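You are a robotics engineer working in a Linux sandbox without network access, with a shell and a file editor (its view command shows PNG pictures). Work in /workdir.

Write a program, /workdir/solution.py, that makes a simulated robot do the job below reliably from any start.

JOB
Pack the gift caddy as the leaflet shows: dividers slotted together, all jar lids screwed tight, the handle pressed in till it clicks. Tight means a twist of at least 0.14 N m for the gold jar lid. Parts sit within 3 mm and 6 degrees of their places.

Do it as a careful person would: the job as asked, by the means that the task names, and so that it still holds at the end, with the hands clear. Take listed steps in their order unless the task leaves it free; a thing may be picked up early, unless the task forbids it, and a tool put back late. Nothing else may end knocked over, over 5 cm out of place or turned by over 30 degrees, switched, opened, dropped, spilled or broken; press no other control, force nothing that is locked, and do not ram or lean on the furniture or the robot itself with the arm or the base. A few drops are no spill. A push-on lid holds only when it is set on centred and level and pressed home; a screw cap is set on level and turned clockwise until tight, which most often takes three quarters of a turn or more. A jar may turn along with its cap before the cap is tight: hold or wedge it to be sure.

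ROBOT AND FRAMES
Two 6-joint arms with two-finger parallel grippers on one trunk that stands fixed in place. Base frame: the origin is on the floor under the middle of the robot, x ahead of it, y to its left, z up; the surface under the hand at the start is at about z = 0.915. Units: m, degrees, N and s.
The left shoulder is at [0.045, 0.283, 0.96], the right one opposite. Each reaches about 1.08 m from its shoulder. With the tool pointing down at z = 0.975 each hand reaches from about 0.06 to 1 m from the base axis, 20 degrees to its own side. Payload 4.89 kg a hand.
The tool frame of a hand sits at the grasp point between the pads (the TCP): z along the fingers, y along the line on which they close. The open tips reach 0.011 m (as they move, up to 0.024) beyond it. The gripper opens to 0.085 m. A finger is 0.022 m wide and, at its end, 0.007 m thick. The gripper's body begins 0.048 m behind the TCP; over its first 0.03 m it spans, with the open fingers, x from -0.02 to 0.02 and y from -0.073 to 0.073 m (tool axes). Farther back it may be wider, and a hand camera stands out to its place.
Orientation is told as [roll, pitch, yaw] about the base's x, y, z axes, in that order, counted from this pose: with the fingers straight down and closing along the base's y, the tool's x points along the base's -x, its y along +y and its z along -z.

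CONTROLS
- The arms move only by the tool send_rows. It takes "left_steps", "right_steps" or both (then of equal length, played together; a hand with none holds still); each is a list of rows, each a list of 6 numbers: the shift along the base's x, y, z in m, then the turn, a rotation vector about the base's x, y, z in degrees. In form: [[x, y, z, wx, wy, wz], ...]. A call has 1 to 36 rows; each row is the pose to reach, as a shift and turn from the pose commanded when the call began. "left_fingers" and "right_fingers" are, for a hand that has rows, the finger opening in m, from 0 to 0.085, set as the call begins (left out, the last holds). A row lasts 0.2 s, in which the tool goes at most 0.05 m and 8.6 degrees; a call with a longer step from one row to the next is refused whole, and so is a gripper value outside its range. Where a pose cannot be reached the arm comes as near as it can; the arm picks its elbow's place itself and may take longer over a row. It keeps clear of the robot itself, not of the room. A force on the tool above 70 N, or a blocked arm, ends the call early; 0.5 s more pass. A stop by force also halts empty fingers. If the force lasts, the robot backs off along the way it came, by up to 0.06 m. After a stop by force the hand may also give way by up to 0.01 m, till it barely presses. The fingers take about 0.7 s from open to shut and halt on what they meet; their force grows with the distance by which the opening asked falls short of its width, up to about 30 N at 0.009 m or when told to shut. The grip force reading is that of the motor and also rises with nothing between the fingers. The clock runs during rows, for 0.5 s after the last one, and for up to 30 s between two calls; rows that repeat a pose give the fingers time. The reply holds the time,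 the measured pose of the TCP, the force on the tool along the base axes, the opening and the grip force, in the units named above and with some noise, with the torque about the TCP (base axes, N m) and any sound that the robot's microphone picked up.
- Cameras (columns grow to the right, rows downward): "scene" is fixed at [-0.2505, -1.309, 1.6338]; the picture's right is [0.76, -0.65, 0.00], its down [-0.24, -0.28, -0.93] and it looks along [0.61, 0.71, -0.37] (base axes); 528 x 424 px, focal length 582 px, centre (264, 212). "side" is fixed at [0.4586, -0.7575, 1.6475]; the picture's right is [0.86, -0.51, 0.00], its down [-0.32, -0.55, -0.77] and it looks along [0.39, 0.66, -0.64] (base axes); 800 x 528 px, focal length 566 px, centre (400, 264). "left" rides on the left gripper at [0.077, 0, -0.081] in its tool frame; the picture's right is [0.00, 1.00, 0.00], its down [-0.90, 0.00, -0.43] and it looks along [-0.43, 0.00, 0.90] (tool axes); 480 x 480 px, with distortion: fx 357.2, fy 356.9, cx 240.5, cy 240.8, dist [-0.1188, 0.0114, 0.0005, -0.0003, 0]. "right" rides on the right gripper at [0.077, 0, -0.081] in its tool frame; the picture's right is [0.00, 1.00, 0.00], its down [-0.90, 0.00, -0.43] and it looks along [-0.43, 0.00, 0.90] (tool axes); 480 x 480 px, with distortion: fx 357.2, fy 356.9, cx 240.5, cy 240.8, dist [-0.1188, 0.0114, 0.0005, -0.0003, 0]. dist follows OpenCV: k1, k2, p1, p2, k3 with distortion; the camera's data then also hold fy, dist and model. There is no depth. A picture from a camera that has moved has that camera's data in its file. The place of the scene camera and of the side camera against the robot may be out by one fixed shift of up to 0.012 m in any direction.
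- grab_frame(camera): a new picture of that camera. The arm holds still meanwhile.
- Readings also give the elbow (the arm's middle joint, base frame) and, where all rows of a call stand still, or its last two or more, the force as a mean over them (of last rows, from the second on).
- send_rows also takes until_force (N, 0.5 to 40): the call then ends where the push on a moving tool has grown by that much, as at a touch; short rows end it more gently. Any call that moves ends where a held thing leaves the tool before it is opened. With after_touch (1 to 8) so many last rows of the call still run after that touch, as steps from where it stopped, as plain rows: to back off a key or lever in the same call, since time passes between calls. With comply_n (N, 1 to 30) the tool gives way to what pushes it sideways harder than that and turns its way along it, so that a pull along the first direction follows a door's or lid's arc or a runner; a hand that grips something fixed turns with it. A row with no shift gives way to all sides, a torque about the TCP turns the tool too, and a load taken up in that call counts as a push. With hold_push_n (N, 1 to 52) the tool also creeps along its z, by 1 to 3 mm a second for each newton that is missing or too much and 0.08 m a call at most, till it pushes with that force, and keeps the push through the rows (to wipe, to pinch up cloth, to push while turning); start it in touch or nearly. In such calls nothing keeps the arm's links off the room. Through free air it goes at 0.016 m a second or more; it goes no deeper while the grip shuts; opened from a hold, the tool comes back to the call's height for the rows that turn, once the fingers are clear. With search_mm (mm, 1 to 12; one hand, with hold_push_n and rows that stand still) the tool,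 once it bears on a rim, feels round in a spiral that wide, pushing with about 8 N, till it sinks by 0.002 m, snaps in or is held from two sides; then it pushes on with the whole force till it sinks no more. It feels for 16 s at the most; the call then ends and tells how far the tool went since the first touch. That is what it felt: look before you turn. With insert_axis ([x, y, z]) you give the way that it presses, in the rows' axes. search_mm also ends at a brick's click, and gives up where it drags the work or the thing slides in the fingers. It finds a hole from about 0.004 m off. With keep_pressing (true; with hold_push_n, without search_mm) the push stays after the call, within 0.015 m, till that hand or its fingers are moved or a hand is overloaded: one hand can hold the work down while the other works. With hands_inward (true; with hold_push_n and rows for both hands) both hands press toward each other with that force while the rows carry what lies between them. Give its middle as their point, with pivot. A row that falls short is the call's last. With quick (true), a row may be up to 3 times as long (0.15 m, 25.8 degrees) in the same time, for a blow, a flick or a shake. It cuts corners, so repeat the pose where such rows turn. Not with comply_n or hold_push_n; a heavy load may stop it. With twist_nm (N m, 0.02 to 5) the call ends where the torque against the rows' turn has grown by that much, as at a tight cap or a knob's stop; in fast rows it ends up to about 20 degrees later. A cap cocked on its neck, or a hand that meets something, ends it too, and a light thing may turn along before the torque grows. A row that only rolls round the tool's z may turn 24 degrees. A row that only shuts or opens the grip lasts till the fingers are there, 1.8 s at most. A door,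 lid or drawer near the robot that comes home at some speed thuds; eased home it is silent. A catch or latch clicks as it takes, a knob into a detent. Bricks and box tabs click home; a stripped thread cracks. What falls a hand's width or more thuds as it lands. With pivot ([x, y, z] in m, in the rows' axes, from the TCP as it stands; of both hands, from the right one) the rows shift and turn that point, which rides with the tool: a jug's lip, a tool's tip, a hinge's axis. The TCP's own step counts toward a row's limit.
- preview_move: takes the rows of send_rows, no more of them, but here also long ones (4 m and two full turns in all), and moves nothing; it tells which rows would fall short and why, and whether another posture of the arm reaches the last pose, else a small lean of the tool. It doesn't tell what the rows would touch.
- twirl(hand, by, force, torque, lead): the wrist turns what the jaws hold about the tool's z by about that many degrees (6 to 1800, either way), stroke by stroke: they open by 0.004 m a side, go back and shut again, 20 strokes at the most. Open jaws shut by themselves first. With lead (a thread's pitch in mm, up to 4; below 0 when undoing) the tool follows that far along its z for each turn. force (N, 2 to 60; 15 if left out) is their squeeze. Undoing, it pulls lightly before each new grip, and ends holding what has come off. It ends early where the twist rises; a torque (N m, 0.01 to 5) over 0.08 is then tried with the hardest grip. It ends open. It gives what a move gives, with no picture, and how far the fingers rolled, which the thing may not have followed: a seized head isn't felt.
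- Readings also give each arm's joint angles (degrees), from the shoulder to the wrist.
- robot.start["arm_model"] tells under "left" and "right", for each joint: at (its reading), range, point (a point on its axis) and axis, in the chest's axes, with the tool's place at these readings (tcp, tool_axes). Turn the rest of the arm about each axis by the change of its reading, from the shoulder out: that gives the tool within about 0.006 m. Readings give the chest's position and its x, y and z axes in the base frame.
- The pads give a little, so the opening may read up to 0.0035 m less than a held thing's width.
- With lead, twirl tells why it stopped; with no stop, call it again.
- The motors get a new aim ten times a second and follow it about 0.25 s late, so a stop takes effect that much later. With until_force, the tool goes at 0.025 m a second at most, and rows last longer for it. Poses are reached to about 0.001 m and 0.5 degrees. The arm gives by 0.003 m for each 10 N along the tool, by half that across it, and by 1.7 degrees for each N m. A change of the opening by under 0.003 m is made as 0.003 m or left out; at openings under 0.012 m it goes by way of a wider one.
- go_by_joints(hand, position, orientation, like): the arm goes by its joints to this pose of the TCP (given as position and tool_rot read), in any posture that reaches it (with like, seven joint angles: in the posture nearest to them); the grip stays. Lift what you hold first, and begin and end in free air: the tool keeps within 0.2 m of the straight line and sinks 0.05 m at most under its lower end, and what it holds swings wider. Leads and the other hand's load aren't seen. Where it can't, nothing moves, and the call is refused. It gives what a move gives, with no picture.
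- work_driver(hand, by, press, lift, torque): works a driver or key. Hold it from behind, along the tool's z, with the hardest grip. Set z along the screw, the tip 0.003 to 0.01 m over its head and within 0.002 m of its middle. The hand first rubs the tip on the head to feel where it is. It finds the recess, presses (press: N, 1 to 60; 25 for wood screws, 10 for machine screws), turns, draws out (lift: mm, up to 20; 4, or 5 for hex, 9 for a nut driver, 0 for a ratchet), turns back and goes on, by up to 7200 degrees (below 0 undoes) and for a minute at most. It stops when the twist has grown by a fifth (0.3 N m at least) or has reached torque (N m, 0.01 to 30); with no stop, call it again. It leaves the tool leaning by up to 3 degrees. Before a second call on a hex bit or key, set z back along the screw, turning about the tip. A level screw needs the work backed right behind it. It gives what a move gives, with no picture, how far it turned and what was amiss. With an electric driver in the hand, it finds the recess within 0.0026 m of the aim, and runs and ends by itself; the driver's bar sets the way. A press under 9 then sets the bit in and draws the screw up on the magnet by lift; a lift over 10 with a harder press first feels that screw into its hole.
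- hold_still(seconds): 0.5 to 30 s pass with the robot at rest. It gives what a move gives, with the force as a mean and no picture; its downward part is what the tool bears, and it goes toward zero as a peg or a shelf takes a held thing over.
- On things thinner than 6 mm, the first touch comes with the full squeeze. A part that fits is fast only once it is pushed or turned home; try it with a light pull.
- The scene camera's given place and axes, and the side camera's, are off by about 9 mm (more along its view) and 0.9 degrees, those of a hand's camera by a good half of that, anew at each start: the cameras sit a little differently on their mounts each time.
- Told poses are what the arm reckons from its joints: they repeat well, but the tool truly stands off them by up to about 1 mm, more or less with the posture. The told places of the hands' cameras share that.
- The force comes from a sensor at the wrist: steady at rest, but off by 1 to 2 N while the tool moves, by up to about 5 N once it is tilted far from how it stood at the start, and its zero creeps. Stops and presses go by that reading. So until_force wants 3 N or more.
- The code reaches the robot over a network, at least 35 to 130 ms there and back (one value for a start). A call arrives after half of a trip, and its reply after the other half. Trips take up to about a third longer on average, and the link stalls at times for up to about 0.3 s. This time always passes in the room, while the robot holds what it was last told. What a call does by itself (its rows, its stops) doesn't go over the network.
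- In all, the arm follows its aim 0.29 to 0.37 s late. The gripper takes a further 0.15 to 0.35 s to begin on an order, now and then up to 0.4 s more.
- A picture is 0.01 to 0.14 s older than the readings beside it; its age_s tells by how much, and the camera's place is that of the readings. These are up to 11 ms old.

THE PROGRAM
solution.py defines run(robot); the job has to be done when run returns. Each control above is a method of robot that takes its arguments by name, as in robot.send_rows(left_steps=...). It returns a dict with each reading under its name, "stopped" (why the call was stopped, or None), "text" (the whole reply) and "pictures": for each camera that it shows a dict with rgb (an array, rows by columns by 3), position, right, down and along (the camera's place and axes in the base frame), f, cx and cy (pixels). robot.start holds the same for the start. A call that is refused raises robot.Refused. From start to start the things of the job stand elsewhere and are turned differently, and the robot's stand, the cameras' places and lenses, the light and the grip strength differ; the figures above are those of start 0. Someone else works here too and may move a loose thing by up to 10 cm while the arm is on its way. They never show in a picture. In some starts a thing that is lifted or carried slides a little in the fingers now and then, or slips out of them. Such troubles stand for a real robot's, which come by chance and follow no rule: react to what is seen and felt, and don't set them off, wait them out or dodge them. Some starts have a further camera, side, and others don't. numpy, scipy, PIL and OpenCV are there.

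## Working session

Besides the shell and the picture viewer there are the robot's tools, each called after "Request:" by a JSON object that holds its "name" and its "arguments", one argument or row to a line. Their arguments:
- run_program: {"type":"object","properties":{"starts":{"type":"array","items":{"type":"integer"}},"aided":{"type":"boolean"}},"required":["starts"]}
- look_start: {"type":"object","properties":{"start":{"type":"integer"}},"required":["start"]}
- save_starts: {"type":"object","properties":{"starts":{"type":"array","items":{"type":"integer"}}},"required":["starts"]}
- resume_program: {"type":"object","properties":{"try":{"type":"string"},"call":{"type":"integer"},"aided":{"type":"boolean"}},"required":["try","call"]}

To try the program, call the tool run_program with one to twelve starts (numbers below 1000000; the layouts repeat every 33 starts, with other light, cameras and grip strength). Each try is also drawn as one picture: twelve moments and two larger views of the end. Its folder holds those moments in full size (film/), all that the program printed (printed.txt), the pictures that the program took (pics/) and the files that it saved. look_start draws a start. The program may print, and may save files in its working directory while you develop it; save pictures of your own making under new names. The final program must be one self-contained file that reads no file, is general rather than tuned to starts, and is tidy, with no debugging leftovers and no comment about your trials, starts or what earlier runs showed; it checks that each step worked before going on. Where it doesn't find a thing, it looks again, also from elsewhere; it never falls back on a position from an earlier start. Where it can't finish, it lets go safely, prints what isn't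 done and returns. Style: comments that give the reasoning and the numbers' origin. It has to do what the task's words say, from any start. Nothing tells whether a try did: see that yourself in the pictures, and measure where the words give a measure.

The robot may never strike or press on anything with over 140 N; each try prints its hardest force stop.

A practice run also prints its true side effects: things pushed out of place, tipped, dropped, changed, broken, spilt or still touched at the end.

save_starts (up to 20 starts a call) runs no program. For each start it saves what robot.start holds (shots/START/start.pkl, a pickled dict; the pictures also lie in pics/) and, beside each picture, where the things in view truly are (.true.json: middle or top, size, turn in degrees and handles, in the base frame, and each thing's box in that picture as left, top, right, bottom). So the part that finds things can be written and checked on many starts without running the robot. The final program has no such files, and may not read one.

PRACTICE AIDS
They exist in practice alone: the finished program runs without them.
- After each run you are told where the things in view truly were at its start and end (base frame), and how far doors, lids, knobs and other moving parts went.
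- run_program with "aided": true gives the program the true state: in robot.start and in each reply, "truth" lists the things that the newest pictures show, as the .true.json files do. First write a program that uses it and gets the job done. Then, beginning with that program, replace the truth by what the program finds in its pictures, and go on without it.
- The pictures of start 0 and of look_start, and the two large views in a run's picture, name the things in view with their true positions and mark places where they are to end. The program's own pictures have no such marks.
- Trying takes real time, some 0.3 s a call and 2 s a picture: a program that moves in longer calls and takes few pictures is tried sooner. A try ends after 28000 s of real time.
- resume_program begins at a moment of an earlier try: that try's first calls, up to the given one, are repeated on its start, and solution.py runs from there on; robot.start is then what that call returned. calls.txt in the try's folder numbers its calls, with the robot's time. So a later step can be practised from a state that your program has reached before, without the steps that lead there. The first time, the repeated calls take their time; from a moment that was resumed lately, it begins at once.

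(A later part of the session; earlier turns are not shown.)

```bash
cd /workdir && cat dev/p60_parts.py dev/p70_scene.py
```

```text
# ---------------------------------------------------------------------------------------------
# The parts, their places in the caddy, and how the hand may hold them
# ---------------------------------------------------------------------------------------------

BOARD = COUNTER + 0.009     # top of the board and of the tray on which the parts are laid out


@lru_cache(None)
def hand_shape(width_mm):
    """The hand in its tool frame: pads, fingers, links, body, wrist and camera. The sizes are the
    task's, and those of the fingers' backs as the cameras show them."""
    w, tip = width_mm / 2, 1000 * tip_reach(width_mm / 1000)
    links = 61 + 12 * width_mm / 85
    return Boxes(mirrored((-11, 11, w, w + 6.5, tip - 8.5, tip), (-11, 11, w, w + 12, tip - 36, tip - 8.5),
                          (-19, 19, w, w + 24, tip - 42, tip - 36), (-19, 19, w, w + 36, -48, tip - 42),
                          (-20, 20, -links, links, -78, -48), (-45, 45, -45, 45, -240, -78))
                 + [(45, 102, -25, 25, -125, -72)], 0.05)


Hold = namedtuple("Hold", "pose width cost")       # the tool in the part's frame, and the width gripped


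def grips(width, tips, yaws, leans, cost=0.0, beyond=0.0):
    """Holds with the finger tips' middle at one of `tips` (mm) or so far beyond it, the hand
    turned by a yaw and leaned about the line on which the fingers close."""
    found = []
    for tip, yaw, lean in itertools.product(tips, yaws, leans):
        R = tool(yaw) @ turn([0, lean, 0])
        found.append(Hold(Pose(vec(*tip) / 1000 + R[:, 2] * (beyond - tip_reach(width)), R), width, cost + abs(lean) / 8))
    return found


def slanted(width, height, yaws):
    """Holds across a body with the hand at about 45 degrees to it. They work whether it lies or stands."""
    return [hold for beyond, cost in ((0.012, -5), (0.007, -4))
            for hold in grips(width, [(0, 0, height)], yaws, (-50, -42, 42, 50), cost, beyond)]


def edgewise(x):
    """Holds on a divider that lies flat: by its long edges, x mm off its middle, tips flush with its far face."""
    found = []
    for end, face, way in itertools.product((-1, 1), repeat=3):
        R = np.array([[way * face, 0, 0], [0, 0, -way], [0, face, 0]], float).T
        found.append(Hold(Pose(vec(end * x / 1000, face * (0.0015 - tip_reach(0.042)), 0.021), R), 0.042, 0))
    return found


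class Part:
    """One thing of the job. `seat` is its place in the caddy's frame (x, y, z in mm, and yaw),
    `period` the turn after which it looks the same (0: round); `holds` serve when it stands,
    `rescues` when it has fallen over."""

    def __init__(self, name, shape, colour, seat, period, holds, rescues=()):
        self.name, self.shape, self.colour = name, shape, colour
        self.seat = Pose(vec(*seat[:3]) / 1000, about_z(seat[3]))
        self.period, self.holds, self.rescues = period, holds, rescues
        self.body = JAR_GLASS if shape is JAR else shape
        self.slim = shape in (LONG, SHORT, HANDLE)
        # The rating from which it counts as seen lies midway between what it gets and what other
        # things get: round gold spots and long dark edges are common on a kitchen counter.
        self.enough = 0.45 if shape is LID else 0.33 if shape is HANDLE else 0.22
        self.pose = None            # in the base frame, once found
        self.sure = False           # whether nothing has happened to it since
        self.origin = None          # where it was taken from
        self.mirages = []           # places where a closer look did not show it
        self.blocked = []           # places where the hand's body met something on the way to it
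        self.packed = self.done = False
        self.jar = None             # for a lid: the jar that it goes on,
        self.turned = 0.0           # how far it has been screwed down,
        self.tight = False          # and whether that was to the end

    def solid(self):
        """Points all over it, to keep the hand clear of."""
        return self.pose(np.r_[self.body.faces, self.body.points])

    def lowest(self, pose):
        return pose(self.body.hull)[:, 2].min()

    def seats(self):
        return [self.seat @ Pose(np.zeros(3), about_z(yaw)) for yaw in range(0, 360, self.period or 10)]

    def rests(self):
        """The ways in which it can lie on the level z = 0, upright first."""
        turns = {CADDY: [], LONG: [90], SHORT: [90], LID: [], HANDLE: [90]}.get(self.shape, [90])
        poses = [Pose(np.zeros(3), turn([angle, 0, 0])) for angle in [0, *turns]]
        return [pose.moved(-pose(self.shape.middle) * [1, 1, 0] - self.lowest(pose) * UP) for pose in poses]


def leaflet_parts():
    """The parts in the leaflet's order. Seen from the heart's side, x runs to the right; the cells
    are 60 mm squares, and each aim lies between a cell's middle and that of its clear space."""
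    every, leans = range(0, 360, 10), (0, -8, 8, -16, 16, -24, 24)
    long = [hold for x in (0, -40, 40, -80, 80) for hold in grips(0.003, [(x, 0, 24)], (0, 180), leans, abs(x) / 40)]
    # A short divider is held off its middle, where the fingers pass the long one and the uprights.
    short = grips(0.003, [(-37, 0, 24), (37, 0, 24)], (0, 180), leans)
    tin = grips(0.047, [(0, 0, 55)], every[::9], leans), slanted(0.044, 42, every[::9])
    bottle = grips(0.0236, [(0, 0, 77)], every, leans), slanted(0.0456, 38, every)
    jar = grips(0.0395, [(0, 0, 55.5)], every, leans), slanted(0.047, 35, every)
    rim = grips(0.046, [(0, 0, 3.5)], every, leans)
    # The handle lies far out, where the hand has to lean about it; it then rolls to fit the pads.
    bar = [Hold(hold.pose.turned([lean, 0, 0], vec(0, 0, 0.007)).moved(abs(lean) * 0.00015 * UP), hold.width, abs(lean) / 4)
           for hold in grips(0.012, [(0, 0, 3)], (0, 180), (0,)) for lean in range(-25, 26, 5)]
    xs = (-90.4, -30, 30, 90.4)
    parts = [
        Part("long divider", LONG, "card", (0, 0, 8, 0), 180, long, edgewise(45)),
        *[Part(f"short divider {k + 1}", SHORT, "card", (x, 0, 8, 90), 180, short, edgewise(37))
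          for k, x in enumerate((-60, 0, 60))],
        Part("cocoa tin", TIN, "cocoa", (xs[2], 30.4, 8, 0), 90, *tin),
        Part("tea tin", TIN, "tea", (xs[1], 30.4, 8, 0), 90, *tin),
        Part("maple syrup", BOTTLE, "maple", (xs[0], 30.4, 8, 0), 0, *bottle),
        Part("honey", BOTTLE, "honey", (xs[3], 30.4, 8, 0), 0, *bottle),
        *[Part(f"{jam} jar", JAR, jam, (x, -30.4, 8, 0), 0, *jar)
          for jam, x in zip(("strawberry", "apricot", "blueberry", "mint"), xs)],
        *[Part(f"lid {k + 1}", LID, "gold", (x, -30.4, 64.5, 0), 0, rim) for k, x in enumerate(xs)],
        Part("handle", HANDLE, "walnut", (0, 0, 117.5, 0), 180, bar),
    ]
    for under, lid in zip(parts[8:12], parts[12:16]):
        lid.jar = under
    return parts


def caddy_part():
    """The caddy is held by a long wall, between two ribs."""
    walls = grips(0.0066, [(x, y, 24) for x in (-30, 30) for y in (-63.5, 63.5)], (0, 180), (0, -10, 10))
    return Part("caddy", CADDY, "pine", (0, 0, 0, 0), 360, walls)


def heart_share(pose, views):
    """How red the spot is where the caddy's heart would be; None if no view faces that wall."""
    spot = pose(vec(*[(x, -0.0668, z) for x in np.linspace(-0.076, -0.064, 4) for z in (0.021, 0.026, 0.031)]))
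    shares = [view.likeness("heart", view.project(spot)).mean() for view in views
              if unit(spot.mean(0) - view.p) @ pose.R[:, 1] > 0.2 and view.sees(spot).all()]
    return max(shares, default=None)


# ---------------------------------------------------------------------------------------------
# Knowing where things are
# ---------------------------------------------------------------------------------------------

AREA = (0.42, -0.78), (1.06, 0.86)      # the part of the counter within the arms' reach
WORK_SPOT = vec(0.585, 0.03, COUNTER)   # where both arms reach all of the caddy with the hand upright
CLEAR = 0.60        # rating that no fit with edges mistaken for each other reaches
OVER_ALL = COUNTER + 0.175              # TCP level at which the finger tips clear the caddy's uprights


def look_pose(target, yaw, dip, distance):
    """Tool pose whose camera looks at the target along a bearing, `dip` degrees below level."""
    R = tool(yaw, (64.5 - dip) * heading(yaw - 90))
    return Pose(target - R @ (distance * CAMERA_ALONG + CAMERA_AT), R)


class Scene:
    """The two arms, the parts, and all the looking that keeps the parts' poses up to date."""

    def __init__(self, robot):
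        self.link = Link(robot)
        self.arms = {name: Arm(self.link, name) for name in ("left", "right")}
        self.caddy, self.parts = caddy_part(), leaflet_parts()
        self.overviews = 0

    def other(self, arm):
        return self.arms["right" if arm.name == "left" else "left"]

    def known(self, but=None):
        return [part for part in [self.caddy, *self.parts] if part.pose is not None and part is not but]

    def covers(self, part, at):
        """What may hide some of the part at a pose: (shape, pose) of its neighbours and its contents."""
        others = [(o.shape, at @ part.pose.inverse @ o.pose if part is self.caddy and o.packed else o.pose)
                  for o in self.known(part)]
        return [(shape, pose) for shape, pose in others
                if np.linalg.norm(pose.p - at.p) < (0.3 if CADDY in (shape, part.shape) else 0.16)]

    def hand_cover(self, arm):
        return hand_shape(round(1000 * arm.width)), arm.pose

    def set_caddy(self, pose):
        for part in self.parts:
            if part.packed:
                part.pose = pose @ self.caddy.pose.inverse @ part.pose
        self.caddy.pose = pose

    def rise(self, arm, level=OVER_ALL):
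        if arm.p[2] < level - 0.002:
            arm.go(arm.within_reach(arm.pose.moved((level - arm.p[2]) * UP)))

    def arm_for(self, spot):
        return self.arms["left" if spot[1] > WORK_SPOT[1] else "right"]

    def stand_aside(self, arm):
        goal = Pose([0.46, arm.side * 0.42, 1.2], tool(0))
        if arm.pose.gap(goal)[0] > 0.01:
            self.rise(arm)
            arm.go(goal, fingers=OPEN)

    def watch(self, arm, spot):
        """Sets an idle arm's camera where it sees a spot of the caddy from the side, with its
        fingers 0.17 m short of it: out of the way of a hand that works there."""
        goal = look_pose(vec(spot[0], spot[1], COUNTER + 0.075), -arm.side * 52, 32, 0.36)
        if arm.pose.gap(goal)[0] > 0.01:
            self.rise(arm)
            arm.go(goal, fingers=OPEN)

    def calibrate(self, arm):
        """Finds the camera's place on its mount from five views of the bare counter. Turning the
        hand shows the sideways errors, shifting it that of the height, leaning it those of tilt."""
        for x, y in ((0.58, 0.25), (0.56, 0.12), (0.55, 0.33)):
            views = []
            for dx, dy, z, R in ((0, 0, 1.10, tool(90)), (0, -0.06, 1.09, tool(0)), (0, 0.06, 1.09, tool(0)),
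                                 (-0.06, 0, 1.09, tool(0, (0, -20, 0))), (0, 0, 1.10, tool(-90))):
                arm.go(Pose([x + dx, arm.side * y + dy, z], R), fingers=OPEN)
                views.append(arm.picture())
            mount, misfit, matches = solve_mount(views)
            if misfit < 0.0003 and matches > 100:       # sound matches agree to about 0.1 mm
                arm.mount, arm.gain = mount, counter_gain(views)
                return
        raise Trouble(f"the {arm.name} camera could not be calibrated")

    def overview(self):
        """Views of the whole counter, near and far, and each time from other angles."""
        swing, steeper = [(0, 0), (15, 8), (-15, 4)][self.overviews % 3]
        self.overviews += 1
        views = []
        for arm in self.arms.values():
            self.rise(arm)
            self.stand_aside(self.other(arm))
            for x, y, yaw, dip in ((0.66, 0.02, -10, 66), (0.84, 0.08, -15, 58), (0.88, 0.27, 0, 62),
                                   (0.88, 0.42, 20, 58), (0.80, 0.55, 15, 62), (0.64, 0.36, 0, 66)):
                pose = look_pose(vec(x, arm.side * y, COUNTER), arm.side * (yaw + swing), dip + steeper, 0.46)
                arm.go(arm.within_reach(pose), fingers=OPEN)
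                views.append(arm.picture())
        return views

    def rate(self, part, pose, views, spread, reaches=(6, 4, 2, 2), more=(), frame=None):
        """Fits the part near a pose. The rating is high only if both edges and colour agree."""
        views = [v for v in views if np.linalg.norm(v.p - pose.p) < SIGHT]
        covers = self.covers(part, pose) + list(more)
        pose, support = fit(part.shape, pose, views, spread, covers, reaches, frame)
        share = colour_share(part.shape, part.colour, pose, views, covers) if views else 0.0
        return pose, support ** 2 * np.sqrt(min(share / 0.4, 1))

    def rate_widely(self, part, pose, views, spread, more=(), frame=None, tries=24):
        """The same from many first guesses, scattered as widely as `spread` says, for a part that
        may be farther off than one fit reaches. It ends at the first clear match."""
        scatter = np.random.default_rng(0).normal(size=(tries, 6)) * spread
        best = pose, 0.0
        for x in [np.zeros(6), *scatter]:
            guess = varied(pose, frame or Pose(pose(part.shape.middle)), x)
            best = max(best, self.rate(part, guess, views, 0.6 * vec(*spread), (8, 5, 3, 2), more, frame), key=lambda f: f[1])
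            if best[1] > CLEAR:
                break
        return self.rate(part, best[0], views, 0.6 * vec(*spread), (3, 2, 2), more, frame)

    def taken(self, part, pose):
        """Whether the part would cut into another known one there, as a look-alike does."""
        inner = pose(0.3 * part.shape.middle + 0.7 * part.shape.faces[::5])
        others = [o for o in self.known(part) if not (part is self.caddy and o.packed)]
        return (any(np.linalg.norm(pose.p - p) < 0.01 for p in part.mirages)
                or any(np.mean(o.shape.distance(o.pose.local(inner)) < 0.002) > 0.15 for o in others
                       if np.linalg.norm(o.pose.p - pose.p) < 0.3))

    def search(self, part, maps):
        """The best-rated place for the part in the maps that no other known part takes up."""
        # Between the counter and the board, a fit reaches either level.
        level, slack, tilt = (COUNTER, 0.001, 0.2) if part is self.caddy else ((COUNTER + BOARD) / 2, 0.004, 0.5)
        best = None, 0.0
        for rest in part.rests():
            step = np.degrees(0.005 / np.linalg.norm(rest(part.shape.faces)[:, :2], axis=1).max())
            period = 360 if rest.tilt > 1 else min(part.period, 180)
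            yaws = np.arange(0, period, step) if period else [0]        # the ends miss by 2.5 mm at most
            guesses = maps.likely(part.shape, part.colour, rest.moved(level * UP), yaws)
            for guess in itertools.islice((g for g in guesses if not self.taken(part, g)), 14):
                found = self.rate(part, guess, maps.views, (0.004, 0.004, slack, tilt, tilt, 3))
                if found[1] > best[1] and not self.taken(part, found[0]):
                    best = found
            if part.shape is LID and 0.1 < best[1] < CLEAR:     # it may lean on the tray's edge
                best = self.rate_widely(part, best[0], maps.views, (0.003, 0.003, 0.003, 12, 12, 1))
            if best[1] > 1.3 * part.enough:
                break
        if best[0] is not None:
            best = self.grounded(part, best[0], maps.views)
        note(part, *best)
        return best[0] if best[1] > part.enough else None

    def grounded(self, part, pose, views):
        """Refits a part with what the pictures tell least well taken as known: what is nearly level
        is level (leaning on a 9 mm edge tips a lid by 11 degrees or more), and stands on the counter
        or the board. Heights come out up to 4 mm too low, seldom too high."""
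        if part.slim:
            pose = lengthwise(part.shape, pose, views, self.covers(part, pose), 0.04)
        if part.slim and pose.tilt > 35:        # only its slots tell which edge is the top
            ways = pose, pose.turned(180 * pose.R[:, 1], pose(part.shape.middle))
            pose = max((self.rate(part, way, views, (0.002,) * 3 + (1,) * 3) for way in ways), key=lambda f: f[1])[0]
        top = max([*pose.R.T, *-pose.R.T], key=lambda axis: axis[2])
        if top[2] > np.cos(np.radians(7)):
            pose = pose.turned(np.degrees(np.cross(top, UP)), pose(part.shape.middle))
            low = part.lowest(pose)
            if low < BOARD + 0.005:
                pose = pose.moved(((COUNTER if low < COUNTER + 0.003 else BOARD) - low) * UP)
                return self.rate(part, pose, views, (0.002, 0.002, 0.0001, 0.02, 0.02, 1), (3, 2, 2))
        return self.rate(part, pose, views, (0.002, 0.002, 0.002, 2, 2, 2), (3, 2, 2))

    def locate(self, part, maps):
        """Searches the maps for the part and takes note of it; tells whether it was there."""
        pose = self.search(part, maps)
        if pose is not None and part is self.caddy:
            pose = self.heart_first(pose, maps.views)
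        if pose is not None and part is self.caddy and part.pose is not None:
            self.set_caddy(pose)
        elif pose is not None:
            part.pose = pose
        part.sure = pose is not None
        return part.sure

    def heart_first(self, pose, views):
        """The caddy's shape is the same both ways round; the heart tells which is its front.
        Once that is settled, it is taken to have turned the shorter way."""
        flipped = pose @ Pose(np.zeros(3), about_z(180))
        if self.caddy.done:
            return min(pose, flipped, key=lambda p: p.gap(self.caddy.pose)[1])
        here, there = heart_share(pose, views), heart_share(flipped, views)
        turned = (there or 0) > max(here or 0, 0.4) or (there is None and here is not None and here < 0.1)
        return flipped if turned else pose

    def survey(self):
        """Finds all that is not packed yet. Plain, large things come first, so that their edges
        are not taken for those of a divider or the handle."""
        maps = Maps(self.overview(), *AREA)
        loose = sorted((p for p in self.parts if not p.packed), key=lambda p: p.slim)
        for part in loose:
            part.pose = None
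        for part in [self.caddy, *loose]:
            self.locate(part, maps)

    def find(self, part):
        """Looks for a part that is not where it was thought to be: first round its last place,
        from three sides, then over the whole counter."""
        if part.pose is not None:
            last = part.pose(part.shape.middle) * [1, 1, 0] + COUNTER * UP
            arm = self.arm_for(last)
            self.rise(arm)
            self.stand_aside(self.other(arm))
            views = []
            for swing in (-35, 0, 35):
                arm.go(arm.within_reach(look_pose(last, bearing(last - arm.shoulder) + swing, 60, 0.40)), fingers=OPEN)
                views.append(arm.picture())
            if self.locate(part, Maps(views, last[:2] - 0.16, last[:2] + 0.16)):      # moves go up to 0.1 m
                return
            part.mirages.append(part.pose.p)
        self.survey()
        if not part.sure:
            raise Trouble(f"the {part.name} is not to be found")

    def see_caddy(self, arm, spot, both):
        """Renews the caddy's pose from the working hand's view, so that the arm's own errors drop
        out, and gives the views. The other hand looks too if asked or if the first is in doubt.
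        The arms disagree by about 1 mm, so its camera is moved to where it sees the same pose."""
        caddy, own = self.caddy, arm.picture()
        spread, reaches = (0.002, 0.002, 0.0008, 0.1, 0.1, 0.5), (8, 5, 3, 2, 2, 2)
        pose, own_rating = self.rate(caddy, caddy.pose, [own], spread, reaches)
        note(caddy, pose, own_rating, "own")
        if own_rating > 0.4 and not both:       # shifted lengthwise, it would still have half its edges in line
            self.set_caddy(pose)
            return [own]
        self.watch(self.other(arm), spot)
        side = self.other(arm).picture()
        for searched in (False, True):
            seen, side_rating = self.rate(caddy, caddy.pose, [side], spread, reaches, [self.hand_cover(arm)])
            pose, own_rating = self.rate(caddy, seen, [own], spread, reaches)
            note(caddy, seen, side_rating, "side")
            if max(side_rating, own_rating) > (0.2 if searched else 0.33):
                break
            if searched or not self.locate(caddy, Maps([own, side], pose.p[:2] - 0.13, pose.p[:2] + 0.13)):
                caddy.sure = False
                raise Trouble("the caddy is not where it was")
        self.set_caddy(pose if own_rating > 0.25 else seen)
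        if side_rating > 0.25:
            side.move(caddy.pose @ seen.inverse)
        side.weight = 0.5
        return [own, side]


def note(part, pose, rating, tag=""):
    pass
```

```bash
cd /workdir && cat dev/p80_hands.py
```

```text
# ---------------------------------------------------------------------------------------------
# Taking, carrying and setting down
# ---------------------------------------------------------------------------------------------

LOW = BOARD + 0.025     # a load this high passes the board's clips and the tray's edge
WRIST = vec(0, 0, -0.08)                # the widest part of the hand, in the tool frame


class Hands(Scene):
    def obstacles(self, *but):
        return np.concatenate([np.zeros((0, 3))] + [o.solid() for o in self.known() if o not in but])

    def room(self, pose, width, points):
        """Distance between the hand at a pose and the nearest of the points."""
        near = pose.local(points[np.linalg.norm(points - pose([0, 0, -0.05]), axis=1) < 0.135])
        return hand_shape(round(1000 * width)).distance(near).min() if len(near) else 1.0

    def crowding(self, pose, width, points, floor):
        """A cost that starts where less than 6 mm are left round the hand, or 2 mm under it."""
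        under = pose(hand_shape(round(1000 * width)).hull)[:, 2].min() - floor
        return (max(0.006 - min(self.room(pose, width, points), under + 0.004), 0) / 0.002) ** 2

    def plan(self, part, holds, goals, arms):
        """Chooses the arm, the hold and one of the part's equivalent goals: within reach and with
        room for the fingers both where it is taken and where it is let go."""
        points, takes, ends = self.obstacles(part, part.jar), [], {}
        for arm, hold in itertools.product(arms, holds):
            at = part.pose @ hold.pose
            if at.R[2, 2] < -0.5 and arm.reaches(at) and arm.reaches(at.moved(0.025 * UP)):
                shy = sum(12 * np.exp(-np.sum((at(WRIST) - p) ** 2) / 0.05 ** 2) for p in part.blocked)
                awkward = (arm.posture(at)[1] / 100) ** 2 + (5 * at.R[2, 1]) ** 2 + 3 * (arm is not self.arm_for(at.p))
                takes.append((hold.cost + shy + awkward, arm, hold))
        best = np.inf, None, None, None
        for cost, arm, hold in sorted(takes, key=lambda take: take[0]):
            if cost < best[0]:
                cost += self.crowding(part.pose @ hold.pose, hold.width + 0.016, points, part.lowest(part.pose))
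            for goal in goals if cost < best[0] else ():
                at = goal @ hold.pose
                key = arm.name, *np.round(at.p, 3), *np.round(at.R.ravel(), 2)     # round parts repeat them
                if key not in ends:
                    reached = arm.reaches(at) and arm.reaches(at.moved(0.1 * UP))
                    ends[key] = ((arm.posture(at)[1] / 130) ** 2 + self.crowding(at, hold.width + 0.006, points, COUNTER)
                                 if reached else np.inf)
                best = min(best, (cost + ends[key], arm, hold, goal), key=lambda b: b[0])
        if best[0] > 30:
            raise Trouble(f"there is no room to take the {part.name}")
        say("plan", part.name, round(best[0], 2), best[1].name, np.round(np.r_[yaw_and_lean((part.pose @ best[2].pose).R)]), np.round(np.r_[yaw_and_lean((best[3] @ best[2].pose).R)]))
        return best[1:]

    def travel(self, arm, goal, fingers=None):
        """Takes the empty hand up, across and down."""
        if np.linalg.norm((goal.p - arm.p)[:2]) > 0.01 or arm.aim.gap(goal)[1] > 10:
            self.rise(arm)
            arm.go(arm.within_reach(goal.moved(max(OVER_ALL - goal.p[2], 0) * UP)), fingers=fingers)
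        if arm.aim.gap(goal)[0] > 0.001 or arm.aim.gap(goal)[1] > 1:
            arm.go(goal, fingers=fingers)

    def carry(self, arm, place, by=None):
        """Takes the load to a place, by way of another if one is given, and only as high as the
        things on the way call for, so that a slip would be a short fall."""
        part, points = arm.load, self.obstacles(arm.load)
        goal, turned = place @ arm.held.inverse, (by or place) @ arm.held.inverse

        def at_height(pose, z):
            return arm.within_reach(Pose([*pose.p[:2], z], pose.R))

        def clear(pose):
            at = pose @ arm.held
            near = at.local(points[np.linalg.norm(points - at(part.body.middle), axis=1) < part.body.radius + 0.02])
            return min([1.0, *part.body.distance(near)]) > 0.012 and self.room(pose, arm.gripped, points) > 0.008

        def needed(pose):
            z = pose.p[2] + LOW - part.lowest(pose @ arm.held)
            while not clear(at_height(pose, z)) and z < OVER_ALL + 0.08:
                z += 0.005
            return z

        # It turns only after a third of the way, clear of what stands behind the parts.
        stops = [arm.aim, arm.aim.moved((turned.p - arm.aim.p) / 3), turned] + [goal] * (by is not None)
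        stops = [Pose([*stop.p[:2], arm.aim.p[2]], stop.R) for stop in stops]
        track = [arm.aim] + [pose for a, b in zip(stops, stops[1:]) for pose in arm.line(a, b, step=0.025)]
        heights = [needed(pose) for pose in track]
        corners = [arm.aim, *[at_height(pose, max(heights[max(k - 1, 0):k + 2])) for k, pose in enumerate(track)], goal]
        poses = []
        for a, b in zip(corners, corners[1:]):
            steep = abs(a.p[2] - b.p[2]) > 0.012
            poses += arm.line(a, b, step=0.016) if steep or a.gap(b)[1] > 8 or a.gap(b)[0] > 0.04 else [b]
        arm.arrive(goal, arm.follow(poses))

    def grip(self, arm, part, hold):
        """Comes down on the part along the fingers and shuts them."""
        at = part.pose @ hold.pose
        arm.fingers(hold.width + 0.016)
        # A flat divider leaves the tips only 3 mm, so they feel for the counter beside it.
        flat = hold in part.rescues and part.slim
        late = tip_reach(hold.width) - tip_reach(hold.width + 0.016)        # what they stretch by in shutting
        deepest = at.moved(flat * (late + 0.003) * at.R[:, 2])
        if (arm.feel(at.moved(-0.025 * at.R[:, 2]), 0.02, 5) is not None
                or arm.feel(at, 0.004) is not None and arm.pose.gap(at)[0] > 0.002):
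            part.blocked.append(at(WRIST))
            raise Trouble(f"the way to the {part.name} is blocked")
        if flat:
            arm.feel(deepest, 0.001)
            say("floor", (arm.p - at.p) * 1000)
            arm.go(arm.pose.moved(-(late - 0.0005) * at.R[:, 2]))
        # Asking for 9 mm less gives the full squeeze; an edge gets the least there is.
        arm.gripped = arm.fingers(max(hold.width - (0.004 if flat else 0.012), 0))
        say("grip", part.name, arm.gripped, "t", self.link.reply["t"])
        if not max(hold.width - 0.0045, 0.0012) < arm.gripped < hold.width + 0.003:
            arm.fingers(hold.width + 0.016)
            raise Trouble(f"the {part.name} could not be gripped")
        arm.load, arm.held, part.origin = part, arm.pose.inverse @ part.pose, part.pose
        # The pads draw the part into their middle and square to them.
        square = hold.pose.inverse
        if part.shape is HANDLE:
            square = Pose(square.p * [1, 0, 1], tool(yaw_and_lean(hold.pose.R)[0]).T)
        arm.held = square.moved((arm.held.p - square.p) * [0, 0, 1])

    def take(self, part, holds, goals, giver=None):
        """Grips the part after a fresh look at it. Gives the arm and the goal chosen."""
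        arm, hold, goal = self.plan(part, holds, goals, [a for a in self.arms.values() if a is not giver])
        if not giver and (part.pose.p - self.other(arm).p)[1] * arm.side < 0.3:
            self.stand_aside(self.other(arm))
        at = part.pose @ hold.pose
        over = at.moved(max(0.1, OVER_ALL - 0.025 - at.p[2]) * UP)
        self.travel(arm, arm.within_reach(over.moved(-0.025 * at.R[:, 2] * [1, 1, 0])), OPEN)
        views = [arm.picture()]
        # One view tells height and tilt poorly, so these are kept unless the part leans on something.
        rise, tilt = (0.0002, 0.05) if np.abs(part.pose.R[2]).max() > 0.9995 else (0.002, 3)
        more = [self.hand_cover(giver)] if giver else []
        pose, rating = self.rate_widely(part, part.pose, views, (0.003, 0.003, rise, tilt, tilt, 2), more, tries=8)
        note(part, pose, rating, "hover")
        if rating < 0.8 * part.enough:
            raise Trouble(f"the {part.name} is not where it was")
        if part.slim and pose.tilt < 35:
            pose = pose.moved((part.pose.p - pose.p) @ pose.R[:, 0] * pose.R[:, 0])     # nor does it show its ends well
        part.pose = pose
        self.grip(arm, part, hold)
        part.mirages, part.blocked = [], []
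        return arm, goal

    def release(self, arm):
        """Opens the fingers by 3 mm a side, which fits between the packed parts, and backs off."""
        arm.let_go(max(arm.gripped + 0.007, 0.014))
        arm.go(arm.pose.moved(-0.025 * arm.R[:, 2]), step=0.01)

    def set_down(self, arm, place):
        """Sets the load down on the counter or the board and lets go of it there."""
        self.carry(arm, place.moved((LOW + 0.005 - COUNTER) * UP))
        goal = place @ arm.held.inverse
        if arm.feel(goal.moved(0.006 * UP), 0.005) is None:
            arm.feel(goal.moved(-0.012 * UP), 0.0015)
        self.release(arm)
        self.rise(arm)

    def see_load(self, arm, views):
        """Measures how the load sits in the hand. The pads leave it free only to slide between
        them and to swing about the line on which they close. The pictures tell that to about
        2 mm and 2.5 degrees (1 degree for a long part), so less than that counts as nothing."""
        part, more = arm.load, [self.hand_cover(arm)]
        pads = Pose(arm.pose([0, 0, tip_reach(arm.width) - 0.007]), arm.R)
        pose, rating = self.rate_widely(part, part.pose, views, (0.001, 0.0003, 0.005, 0.1, 6, 0.1), more, pads, 12)
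        if part.slim:
            pose = lengthwise(part.shape, pose, views, self.covers(part, pose) + more, 0.012)
        if rating < 0.12:
            raise Trouble(f"the {part.name} does not sit right in the hand")
        change = pose @ part.pose.inverse
        (x, _, z), swing = pads.local(change(pads.p)), rotvec(change.R) @ arm.R[:, 1]
        say("held", part.name, f"r={rating:.2f}", np.round([1000 * x, 1000 * z, swing], 1))
        if abs(swing) > (1.3 if part.slim else 3.5) or np.hypot(x, z) > 0.003:
            part.pose = varied(part.pose, pads, vec(x, 0, z, 0, swing, 0))
        elif part.slim:
            part.pose = varied(part.pose, pads, vec(x, 0, z, 0, 0, 0))
        note(part, part.pose, rating, "held")
        arm.held = arm.pose.inverse @ part.pose

    def free_spot(self, part):
        """The nearest place on the bare strip of counter in front of the parts with room all round."""
        points = self.obstacles(part)
        spots = [vec(x, side * y, COUNTER) for x in (0.56, 0.62) for y in (0.26, 0.32, 0.38) for side in (-1, 1)]
        return min(spots, key=lambda spot: np.linalg.norm(spot - part.pose.p)
                   + 10 * max(0.1 - np.linalg.norm(points - spot, axis=1).min(), 0))

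    def stand_up(self, part):
        """Sets a part that has fallen over back on its foot."""
        spot = self.free_spot(part)
        arm, goal = self.take(part, part.rescues, [Pose(spot, about_z(yaw)) for yaw in range(0, 360, 10)])
        self.set_down(arm, goal)
        part.pose = Pose([*part.pose.p[:2], COUNTER], about_z(part.pose.yaw))

    def hand_over(self, part, goals):
        """Takes a divider that lies flat by its edges, and holds it upright for the other hand to
        take by its faces. The giving hand points ahead, high enough for its wrist to clear the counter."""
        giver = self.arm_for(part.pose.p)
        meetings = [Pose([0.64, WORK_SPOT[1] + giver.side * 0.2, 1.09], about_z(yaw)) for yaw in (-90, 90)]
        giver, meeting = self.take(part, part.rescues, meetings, self.other(giver))
        self.carry(giver, meeting.turned([0, 90, 0], meeting.p))
        giver.go(meeting @ giver.held.inverse)
        near = part.pose.local(giver.p)[0]
        taker, goal = self.take(part, [hold for hold in part.holds if hold.pose.p[0] * np.sign(near) < -0.02], goals, giver)
        giver.let_go(0.06)
        giver.go(giver.aim.moved(-0.08 * giver.R[:, 2]), step=0.02)
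        self.stand_aside(giver)
        part.origin = None
        return taker, goal
```

```bash
cd /workdir && cat dev/p90_job.py dev/z_dev.py dev/x8.py lg.sh
```

```text
# ---------------------------------------------------------------------------------------------
# The job
# ---------------------------------------------------------------------------------------------

class Job(Hands):
    def fetch_caddy(self):
        """Brings the caddy to where both arms reach it. Its heart is turned away from the robot, which
        puts the jars' row next to the tray: jars and lids then need not pass over anything."""
        caddy, goal = self.caddy, Pose(WORK_SPOT, about_z(90))
        arm, _ = self.take(caddy, caddy.holds, [goal])
        hold = arm.held.inverse
        arm.go(arm.pose.moved(0.02 * UP), step=0.01)
        # It is turned only once it is well clear of the leaflet and the parts.
        arm.go(Pose(WORK_SPOT + 0.02 * UP, caddy.pose.R) @ hold, step=0.02)
        arm.go(goal.moved(0.02 * UP) @ hold)
        arm.feel(goal.moved(-0.002 * UP) @ hold, 0.002, 6)
        self.release(arm)
        self.rise(arm)
        self.watch(self.other(arm), WORK_SPOT)
        view = self.other(arm).picture()
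        caddy.pose, rating = self.rate_widely(caddy, goal, [view], (0.005, 0.005, 0.001, 0.1, 0.1, 3), [self.hand_cover(arm)], tries=6)
        note(caddy, caddy.pose, rating, "placed")
        if rating < caddy.enough or self.heart_first(caddy.pose, [view]) is not caddy.pose:
            raise Trouble("the caddy is not at the work spot the right way round")

    def doorstep(self, part, place):
        """Where a load comes to before it goes in over the caddy's far wall, the shortest way to
        its place; None for one that is over the caddy already."""
        caddy = self.caddy.pose
        if (np.abs(caddy.local(part.pose.p)[:2]) < CADDY.hi.max(0)[:2]).all():
            return None
        away = caddy.R[:, 1] * np.sign(caddy.R[0, 1])
        return place.moved((CADDY.hi[:, 1].max() + 0.02 - ((place(part.body.hull) - caddy.p) @ away).min()) * away)

    def line_up(self, arm, seat, wait):
        """Takes the load to where it waits over its seat, and corrects for how it and the caddy
        are seen there. Gives the pose of the tool with the load seated."""
        part = arm.load
        for _ in range(3):
            place = self.caddy.pose @ seat @ wait
            if np.linalg.norm((part.pose.p - place.p)[:2]) > 0.02:
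                if (arm.p - place.p)[1] * arm.side > 0.05:
                    self.watch(self.other(arm), place.p)
                else:
                    self.stand_aside(self.other(arm))
                self.carry(arm, place, self.doorstep(part, place))
            else:
                arm.go(place @ arm.held.inverse, step=0.01)
            self.see_load(arm, self.see_caddy(arm, place.p, both=True))
            miss, twist = part.pose.gap(self.caddy.pose @ seat @ wait)
            if miss < 0.005 and twist < 3:
                break
        arm.go(self.caddy.pose @ seat @ wait @ arm.held.inverse)
        return self.caddy.pose @ seat @ arm.held.inverse

    def lower(self, arm, home, slack, force):
        """Feels the load down to its seat, and tells whether it got there. Where it stops on an
        edge more than `slack` short of that, it is tried again 1.5 mm to each side."""
        x, y, _ = 0.0015 * (home @ arm.held).R.T
        for shift in (0 * x, x, -x, y, -y):
            aim = home.moved(shift)
            if shift.any():
                arm.go(arm.aim.moved(0.004 * UP))
            arm.go(Pose([*aim.p[:2], arm.aim.p[2]], aim.R))
            if arm.p[2] < aim.p[2] + slack + 0.006 or arm.feel(aim.moved((slack + 0.003) * UP), 0.003, force) is None:
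                arm.feel(aim.moved(-0.006 * UP), 0.001, force)
            say("down", (arm.p - home.p) * 1000, arm.force)
            if arm.p[2] - home.p[2] < slack:
                return True
        return False

    def put(self, part):
        """Takes a part to its seat and leaves it there. Gives the arm that did it."""
        # How high it waits (the caddy's rim is 42 mm over its floor, a fork 18 mm deep), how far
        # short of its seat it may stop, and the push that tells. A lid caught on its jar's rim
        # stays 6 mm up; the handle meets its catches 5 mm up; the dividers rub in their slots.
        height, slack, force = {LID: (0.025, 0.004, 4), HANDLE: (0.03, 0.009, 5), LONG: (0.056, 0.004, 7),
                                SHORT: (0.056, 0.004, 7)}.get(part.shape, (0.056, 0.005, 4))
        shift = (self.caddy.pose.local(part.jar.pose.p) - part.jar.seat.p) * [1, 1, 0] if part.jar else 0
        goals = [self.caddy.pose @ seat.moved(shift) for seat in part.seats()]
        arm, goal = self.hand_over(part, goals) if part.pose.tilt > 35 else self.take(part, part.holds, goals)
        self.link.snapped = False
        seat = self.caddy.pose.inverse @ goal
        for _ in range(3):
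            # The long divider has only 1 mm to spare between the uprights, so it comes in askew.
            home = self.line_up(arm, seat, Pose(height * UP, about_z(35 if part.shape is LONG else 0)))
            if part.shape is LONG:
                arm.go(home.moved(0.05 * UP).turned([0, 0, 13], self.caddy.pose.p))
                say("slew", arm.path(home.moved(0.047 * UP), sweep_step=1.5, until_force=5))
            if self.lower(arm, home, slack, force):
                if part.shape in (LID, HANDLE):
                    arm.press(10)       # sets it level
                    say("first", (arm.p - home.p) * 1000, arm.force, arm.torque)
                self.release(arm)
                part.pose, part.packed = self.caddy.pose @ seat, True
                return arm
            arm.go(Pose([*arm.aim.p[:2], home.p[2] + height], arm.aim.R), step=0.005)
        raise Trouble(f"the {part.name} does not go down to its place")

    def tighten(self, arm, lid):
        """Screws the lid down with the finger tips on its top. The push holds the jar fast on the
        caddy's floor, and no finger has to pass between the jar and its neighbours."""
        width, points = 0.028, self.obstacles(lid, lid.jar)
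        top = vec(*lid.pose.p[:2], (self.caddy.pose @ lid.seat).p[2] + LID.height + tip_reach(width))
        free = [yaw for yaw in range(-120, 121, 10) if arm.reaches(Pose(top, tool(yaw)))
                and self.room(Pose(top, tool(yaw)), width, points) > 0.004]
        span, first = max(((next(n for n in range(0, 110, 10) if yaw - n - 10 not in free or n == 100), yaw)
                           for yaw in free), default=(0, 0))
        if span < 20:
            raise Trouble(f"there is no room to turn {lid.name}")
        start = Pose(top, tool(first))
        self.travel(arm, start.moved(0.03 * UP), width)
        for _ in range(int(700 / span) + 3):
            arm.go(start.moved(0.009 * UP), fingers=width)
            if arm.feel(start.moved(-0.007 * UP), 0.001) is None or arm.p[2] > top[2] + 0.0048:
                lid.packed = lid.turned > 0
                raise Trouble(f"{lid.name} does not sit on its jar")
            say("touch", (arm.p - top) * 1000)
            # The thread starts under a light push. The jar's foot holds about 0.009 N m for each
            # newton of push, and 0.2 N m is asked for, to be well over the task's 0.14.
            force = 14 if lid.turned < 140 else 32 if lid.turned < 420 else 45
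            stopped = arm.press(force, span, twist_nm=0.2)
            stroke = first - yaw_and_lean(arm.R)[0]
            lid.turned += stroke
            say("stroke", (arm.p - top) * 1000, stroke, arm.force, arm.width)
            arm.go(arm.pose.moved(0.008 * UP), step=0.004)
            if stopped and stroke < 10 and lid.turned > 140:        # a fresh stroke gets nowhere
                lid.tight = True
                return
        raise Trouble(f"{lid.name} does not get tight")

    def press_home(self, arm, handle):
        """Presses on the middle of the handle with shut fingers, harder each time, till it clicks."""
        yaws = sorted((self.caddy.pose.yaw + k for k in (0, 180)), key=lambda yaw: abs(wrap(yaw - yaw_and_lean(arm.R)[0])))
        top = Pose(self.caddy.pose(handle.seat.p + 0.014 * UP) + tip_reach(0) * UP, tool(yaws[0]))
        self.travel(arm, top.moved(0.03 * UP), 0)
        if arm.feel(top.moved(-0.004 * UP), 0.001) is None or arm.p[2] > top.p[2] + 0.009:
            handle.packed = False
            raise Trouble("the handle does not lie in its forks")
        say("top", (arm.p - top.p) * 1000, arm.force)
        for force in (20, 35, 52):              # push fits take up to 45 N
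            if not self.link.snapped:
                arm.press(force)
                say("pressed", force, (arm.p - top.p) * 1000, arm.force, self.link.snapped)
        arm.go(arm.pose.moved(0.02 * UP), step=0.004)
        if not self.link.snapped:
            raise Trouble("the handle has not clicked")

    def inspect(self, arm, part):
        """Looks at a packed part from nearly straight above. That it is down on the floor has been
        felt; what the picture tells well is its place across the floor and its turn."""
        # The camera, 77 mm beside the fingers, looks toward the caddy's middle to see most of it.
        outward = part.seat.p[0] if abs(part.seat.p[0]) > 0.05 else arm.R[:, 0] @ self.caddy.pose.R[:, 0]
        R = tool(self.caddy.pose.yaw + (180 if outward > 0 else 0))
        self.travel(arm, Pose([*(part.pose.p - 0.045 * R[:, 0])[:2], max(OVER_ALL, part.pose.p[2] + 0.12)], R), OPEN)
        own = self.see_caddy(arm, part.pose.p, both=False)[0]
        pose, rating = self.rate_widely(part, part.pose, [own], (0.003, 0.003, 0.001, 0.1, 0.1, 3), tries=8)
        note(part, pose, rating, "packed")
        if rating < 0.2:
            part.packed = part.turned > 0
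            raise Trouble(f"the {part.name} is not at its place")
        part.pose = Pose([*pose.p[:2], (self.caddy.pose @ part.seat).p[2]], about_z(pose.yaw))

    def settle(self, arm, part):
        """Checks the part at its place, and slides it there if it is more than half of the task's
        3 mm and 6 degrees off. The slots and forks leave the long parts no such play."""
        for _ in range(4):
            self.inspect(arm, part)
            goal = min((self.caddy.pose @ seat for seat in part.seats()), key=lambda seat: seat.gap(part.pose)[1])
            goal = Pose(goal.p, goal.R if part.period else part.pose.R)
            miss, twist = part.pose.gap(goal)
            say("seat error", (part.pose.p - goal.p) * 1000, twist)
            if part.slim or (miss < 0.0015 and twist < 3):
                return
            _, hold, _ = self.plan(part, part.holds, [goal], [arm])
            self.travel(arm, (part.pose @ hold.pose).moved(0.04 * UP))
            self.grip(arm, part, hold)
            arm.go(goal @ hold.pose, step=0.001)
            self.release(arm)
            if part.jar:
                part.jar.pose = Pose([*goal.p[:2], part.jar.pose.p[2]], part.jar.pose.R)
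        raise Trouble(f"the {part.name} does not stay at its place")

    def work_on(self, part):
        if not self.caddy.sure:
            self.find(self.caddy)
        if not (part.sure or part.packed):
            self.find(part)
        if part is self.caddy:
            return self.fetch_caddy()
        if part.pose.tilt > 35 and not part.slim:
            self.stand_up(part)
        if part.packed:
            arm = self.arms["right"]
            self.stand_aside(self.other(arm))
        else:
            arm = self.put(part)
        if part.shape is LID and not part.tight:
            self.inspect(arm, part)
            self.tighten(arm, part)
        if part.shape is HANDLE and not self.link.snapped:
            self.press_home(arm, part)
        return self.settle(arm, part)

    def free_hands(self):
        """Puts back what a hand still holds, and takes both hands up."""
        for arm in self.arms.values():
            with contextlib.suppress(Trouble):
                if arm.load and arm.load.packed:
                    self.release(arm)
                elif arm.load:
                    self.set_down(arm, arm.load.origin or Pose(self.free_spot(arm.load), about_z(arm.load.pose.yaw)))
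            with contextlib.suppress(Trouble):
                if arm.load:
                    arm.feel(arm.pose.moved(-0.2 * UP), 0.004)
                    self.release(arm)
            with contextlib.suppress(Trouble):
                if arm.p[2] < OVER_ALL - 0.002:
                    arm.fingers(arm.width + 0.007)
                    self.rise(arm)

    def attempt(self, part):
        """Works on a part till it is done; after a mishap it looks for it anew and starts over."""
        part.done = False
        if part is not self.caddy and not (self.caddy.done and (part.jar is None or part.jar.done)):
            return
        for _ in range(6):
            try:
                self.work_on(part)
                part.done = True
                return
            except Trouble as trouble:
                say("TROUBLE", trouble, part.pose.p if part.pose else None, "t", self.link.reply["t"])
                self.free_hands()
                part.sure = False
        say("GIVEUP", part.name)

    def begin(self):
        for arm in self.arms.values():
            self.calibrate(arm)
        self.survey()

    def end(self):
        for arm in self.arms.values():
            self.stand_aside(arm)
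        print("not done:", [p.name for p in self.parts if not p.done])

    def steps(self):
        *contents, handle = self.parts
        again = [part for part in contents[:-1] if part.shape in (TIN, BOTTLE, LID)]
        return [self.begin, *[lambda part=part: self.attempt(part) for part in [self.caddy, *contents, *again, handle]], self.end]


def say(*words):
    pass


def run(robot):
    for step in Job(robot).steps():
        step()

# ---- development wrapper ----
MAXT=7
import pickle, os, time, traceback, copyreg
np.set_printoptions(precision=4, suppress=True, linewidth=170)
class _Robot:
    def __init__(s, r): s.r=r; s.start=r.start; s.Refused=r.Refused; s.n=0; s.truth={}; s.take(r.start)
    def take(s, rep):
        if 'truth' in rep: s.truth=rep['truth']
    def __getattr__(s, name):
        def f(**k):
            s.n+=1; rep=getattr(s.r,name)(**k); s.take(rep)
            _C.write(f"#{s.n} {name} { {a:(len(b) if 'steps' in a else b) for a,b in k.items()} }\n{rep.get('text','')[:1500]}\n"); _C.flush()
            if rep.get('stopped'): say('  STOP', rep['stopped'][:200])
            for l in rep.get('text','').splitlines():
                if any(w in l.lower() for w in ('sound','heard')): say('  SOUND', l[:200])
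            return rep
        return f
_L=open('log.txt','w'); _C=open('replies.txt','w'); _R=None
_T=[0]
def say(*w):
    if w[0]=='TROUBLE':
        _T[0]+=1
        if _T[0]>MAXT: _L.write('ABORT '+str(w)+'\n'); _L.flush(); raise RuntimeError('too many troubles')
    _L.write(f"#{_R.n} "+' '.join(f'{x:.4f}' if isinstance(x,float) else str(x) for x in w)+'\n'); _L.flush()
_KEY={'lid':'lid','cocoa':'cocoa','tea':'tea t','long':'long','short':'short'}
def note(part,pose,rating,tag=''):
    if pose is None: return say(tag,part.name,'none')
    k=part.name.split()[0]; c=pose(part.shape.middle); err=''
    ts=[t for t in _R.truth if _KEY.get(k,k) in t['name']]
    if ts:
        t=min(ts,key=lambda t:np.linalg.norm(c[:2]-t['centre'][:2]))
        err=f"err {np.round((c-t['centre'])*1000,1)} {wrap(pose.yaw-t['yaw'],part.period or 360):.1f} tilt {t['tilt']}"
    say(tag,part.name,f'r={rating:.2f}',np.round(pose.p,4),f'{pose.yaw:.1f} t{pose.tilt:.1f}',err)
def lidnote(c):
    say('   ',*[f"{t['name'][:9]} {np.round((t['centre']-c)*1000)} y{t['yaw']} t{t['tilt']}" for t in _R.truth if ('jar' in t['name']) and np.linalg.norm(c[:2]-t['centre'][:2])<.02])
def _picture(self):
    shot=self.link.robot.grab_frame(camera=self.name)["pictures"][self.name]
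    pickle.dump(dict(shot=shot,p=self.p,R=self.R,width=self.width,arm=self.name,mount=self.mount,gain=self.gain,truth=_R.truth),open(f'v{_R.n:04d}.pkl','wb'))
    return View(shot,self)
Arm.picture=_picture
DROPS={}
_follow=Arm.follow
def _follow2(self,poses,fingers=None,**o):
    part=self.load
    if part is not None and DROPS.get(part.name) and len(poses)>14 and not o:
        f=DROPS[part.name].pop(0)
        if f is not None:
            k=int(f*len(poses)) if f>=0 else len(poses)+int(f); k=max(k,5)
            _follow(self,poses[:k-3]); self.load=None; w=self.width
            _follow(self,poses[k-3:k+1],w+0.012); part.pose=self.pose@self.held; self.fingers(0)
            raise Trouble(f'the {part.name} was dropped (test) at {k}/{len(poses)}')
    return _follow(self,poses,fingers,**o)
Arm.follow=_follow2
def _state(job):
    return dict(arms={n:(a.mount,a.gain) for n,a in job.arms.items()},model=job.link.robot.start['arm_model'],chest=job.link.robot.start['chest position'],
                parts=[{k:((v.p,v.R) if isinstance(v,Pose) else v) for k,v in vars(p).items() if k in('pose','packed','done','turned','tight','sure')} for p in [job.caddy,*job.parts]],reply={k:v for k,v in job.link.reply.items() if k!='pictures'})
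def run(robot):
    global _R
    _R=R=_Robot(robot); first=0
    if RESUME:
        S=pickle.load(open(RESUME,'rb')); R.start={**S['reply'],**R.start,'arm_model':S['model'],'chest position':S['chest']}; R.n=S['n']; first=S['step']
    job=Job(R)
    if RESUME:
        for n,(m,g) in S['arms'].items(): job.arms[n].mount,job.arms[n].gain=m,g
        for p,d in zip([job.caddy,*job.parts],S['parts']):
            p.sure=d['pose'] is not None
            for k,v in d.items(): setattr(p,k,Pose(*v) if k=='pose' and v is not None else v)
    try:
        for i,step in enumerate(job.steps()):
            if i<first: continue
            if i>=LAST: break
            pickle.dump({**_state(job),'n':R.n,'step':i},open(f's{i}.pkl','wb')); say('==== step',i,'t',job.link.reply.get('t'),'cpu',round(time.process_time()))
            step()
    except Exception:
        say(traceback.format_exc()); print(traceback.format_exc()[-600:])
_st=Job.steps
def _steps(self):
    p=self.parts[2]; p.pose=Pose([0.62,0.2,0.92]); p.sure=False
    return _st(self)
Job.steps=_steps
MAXT=2
#!/bin/bash
cat /workdir/runs/$1*/log.txt | grep -v -e 'side caddy' -e 'own caddy' -e 'force on the tool changed' -e ' miss ' | cut -c1-${2:-150}
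```

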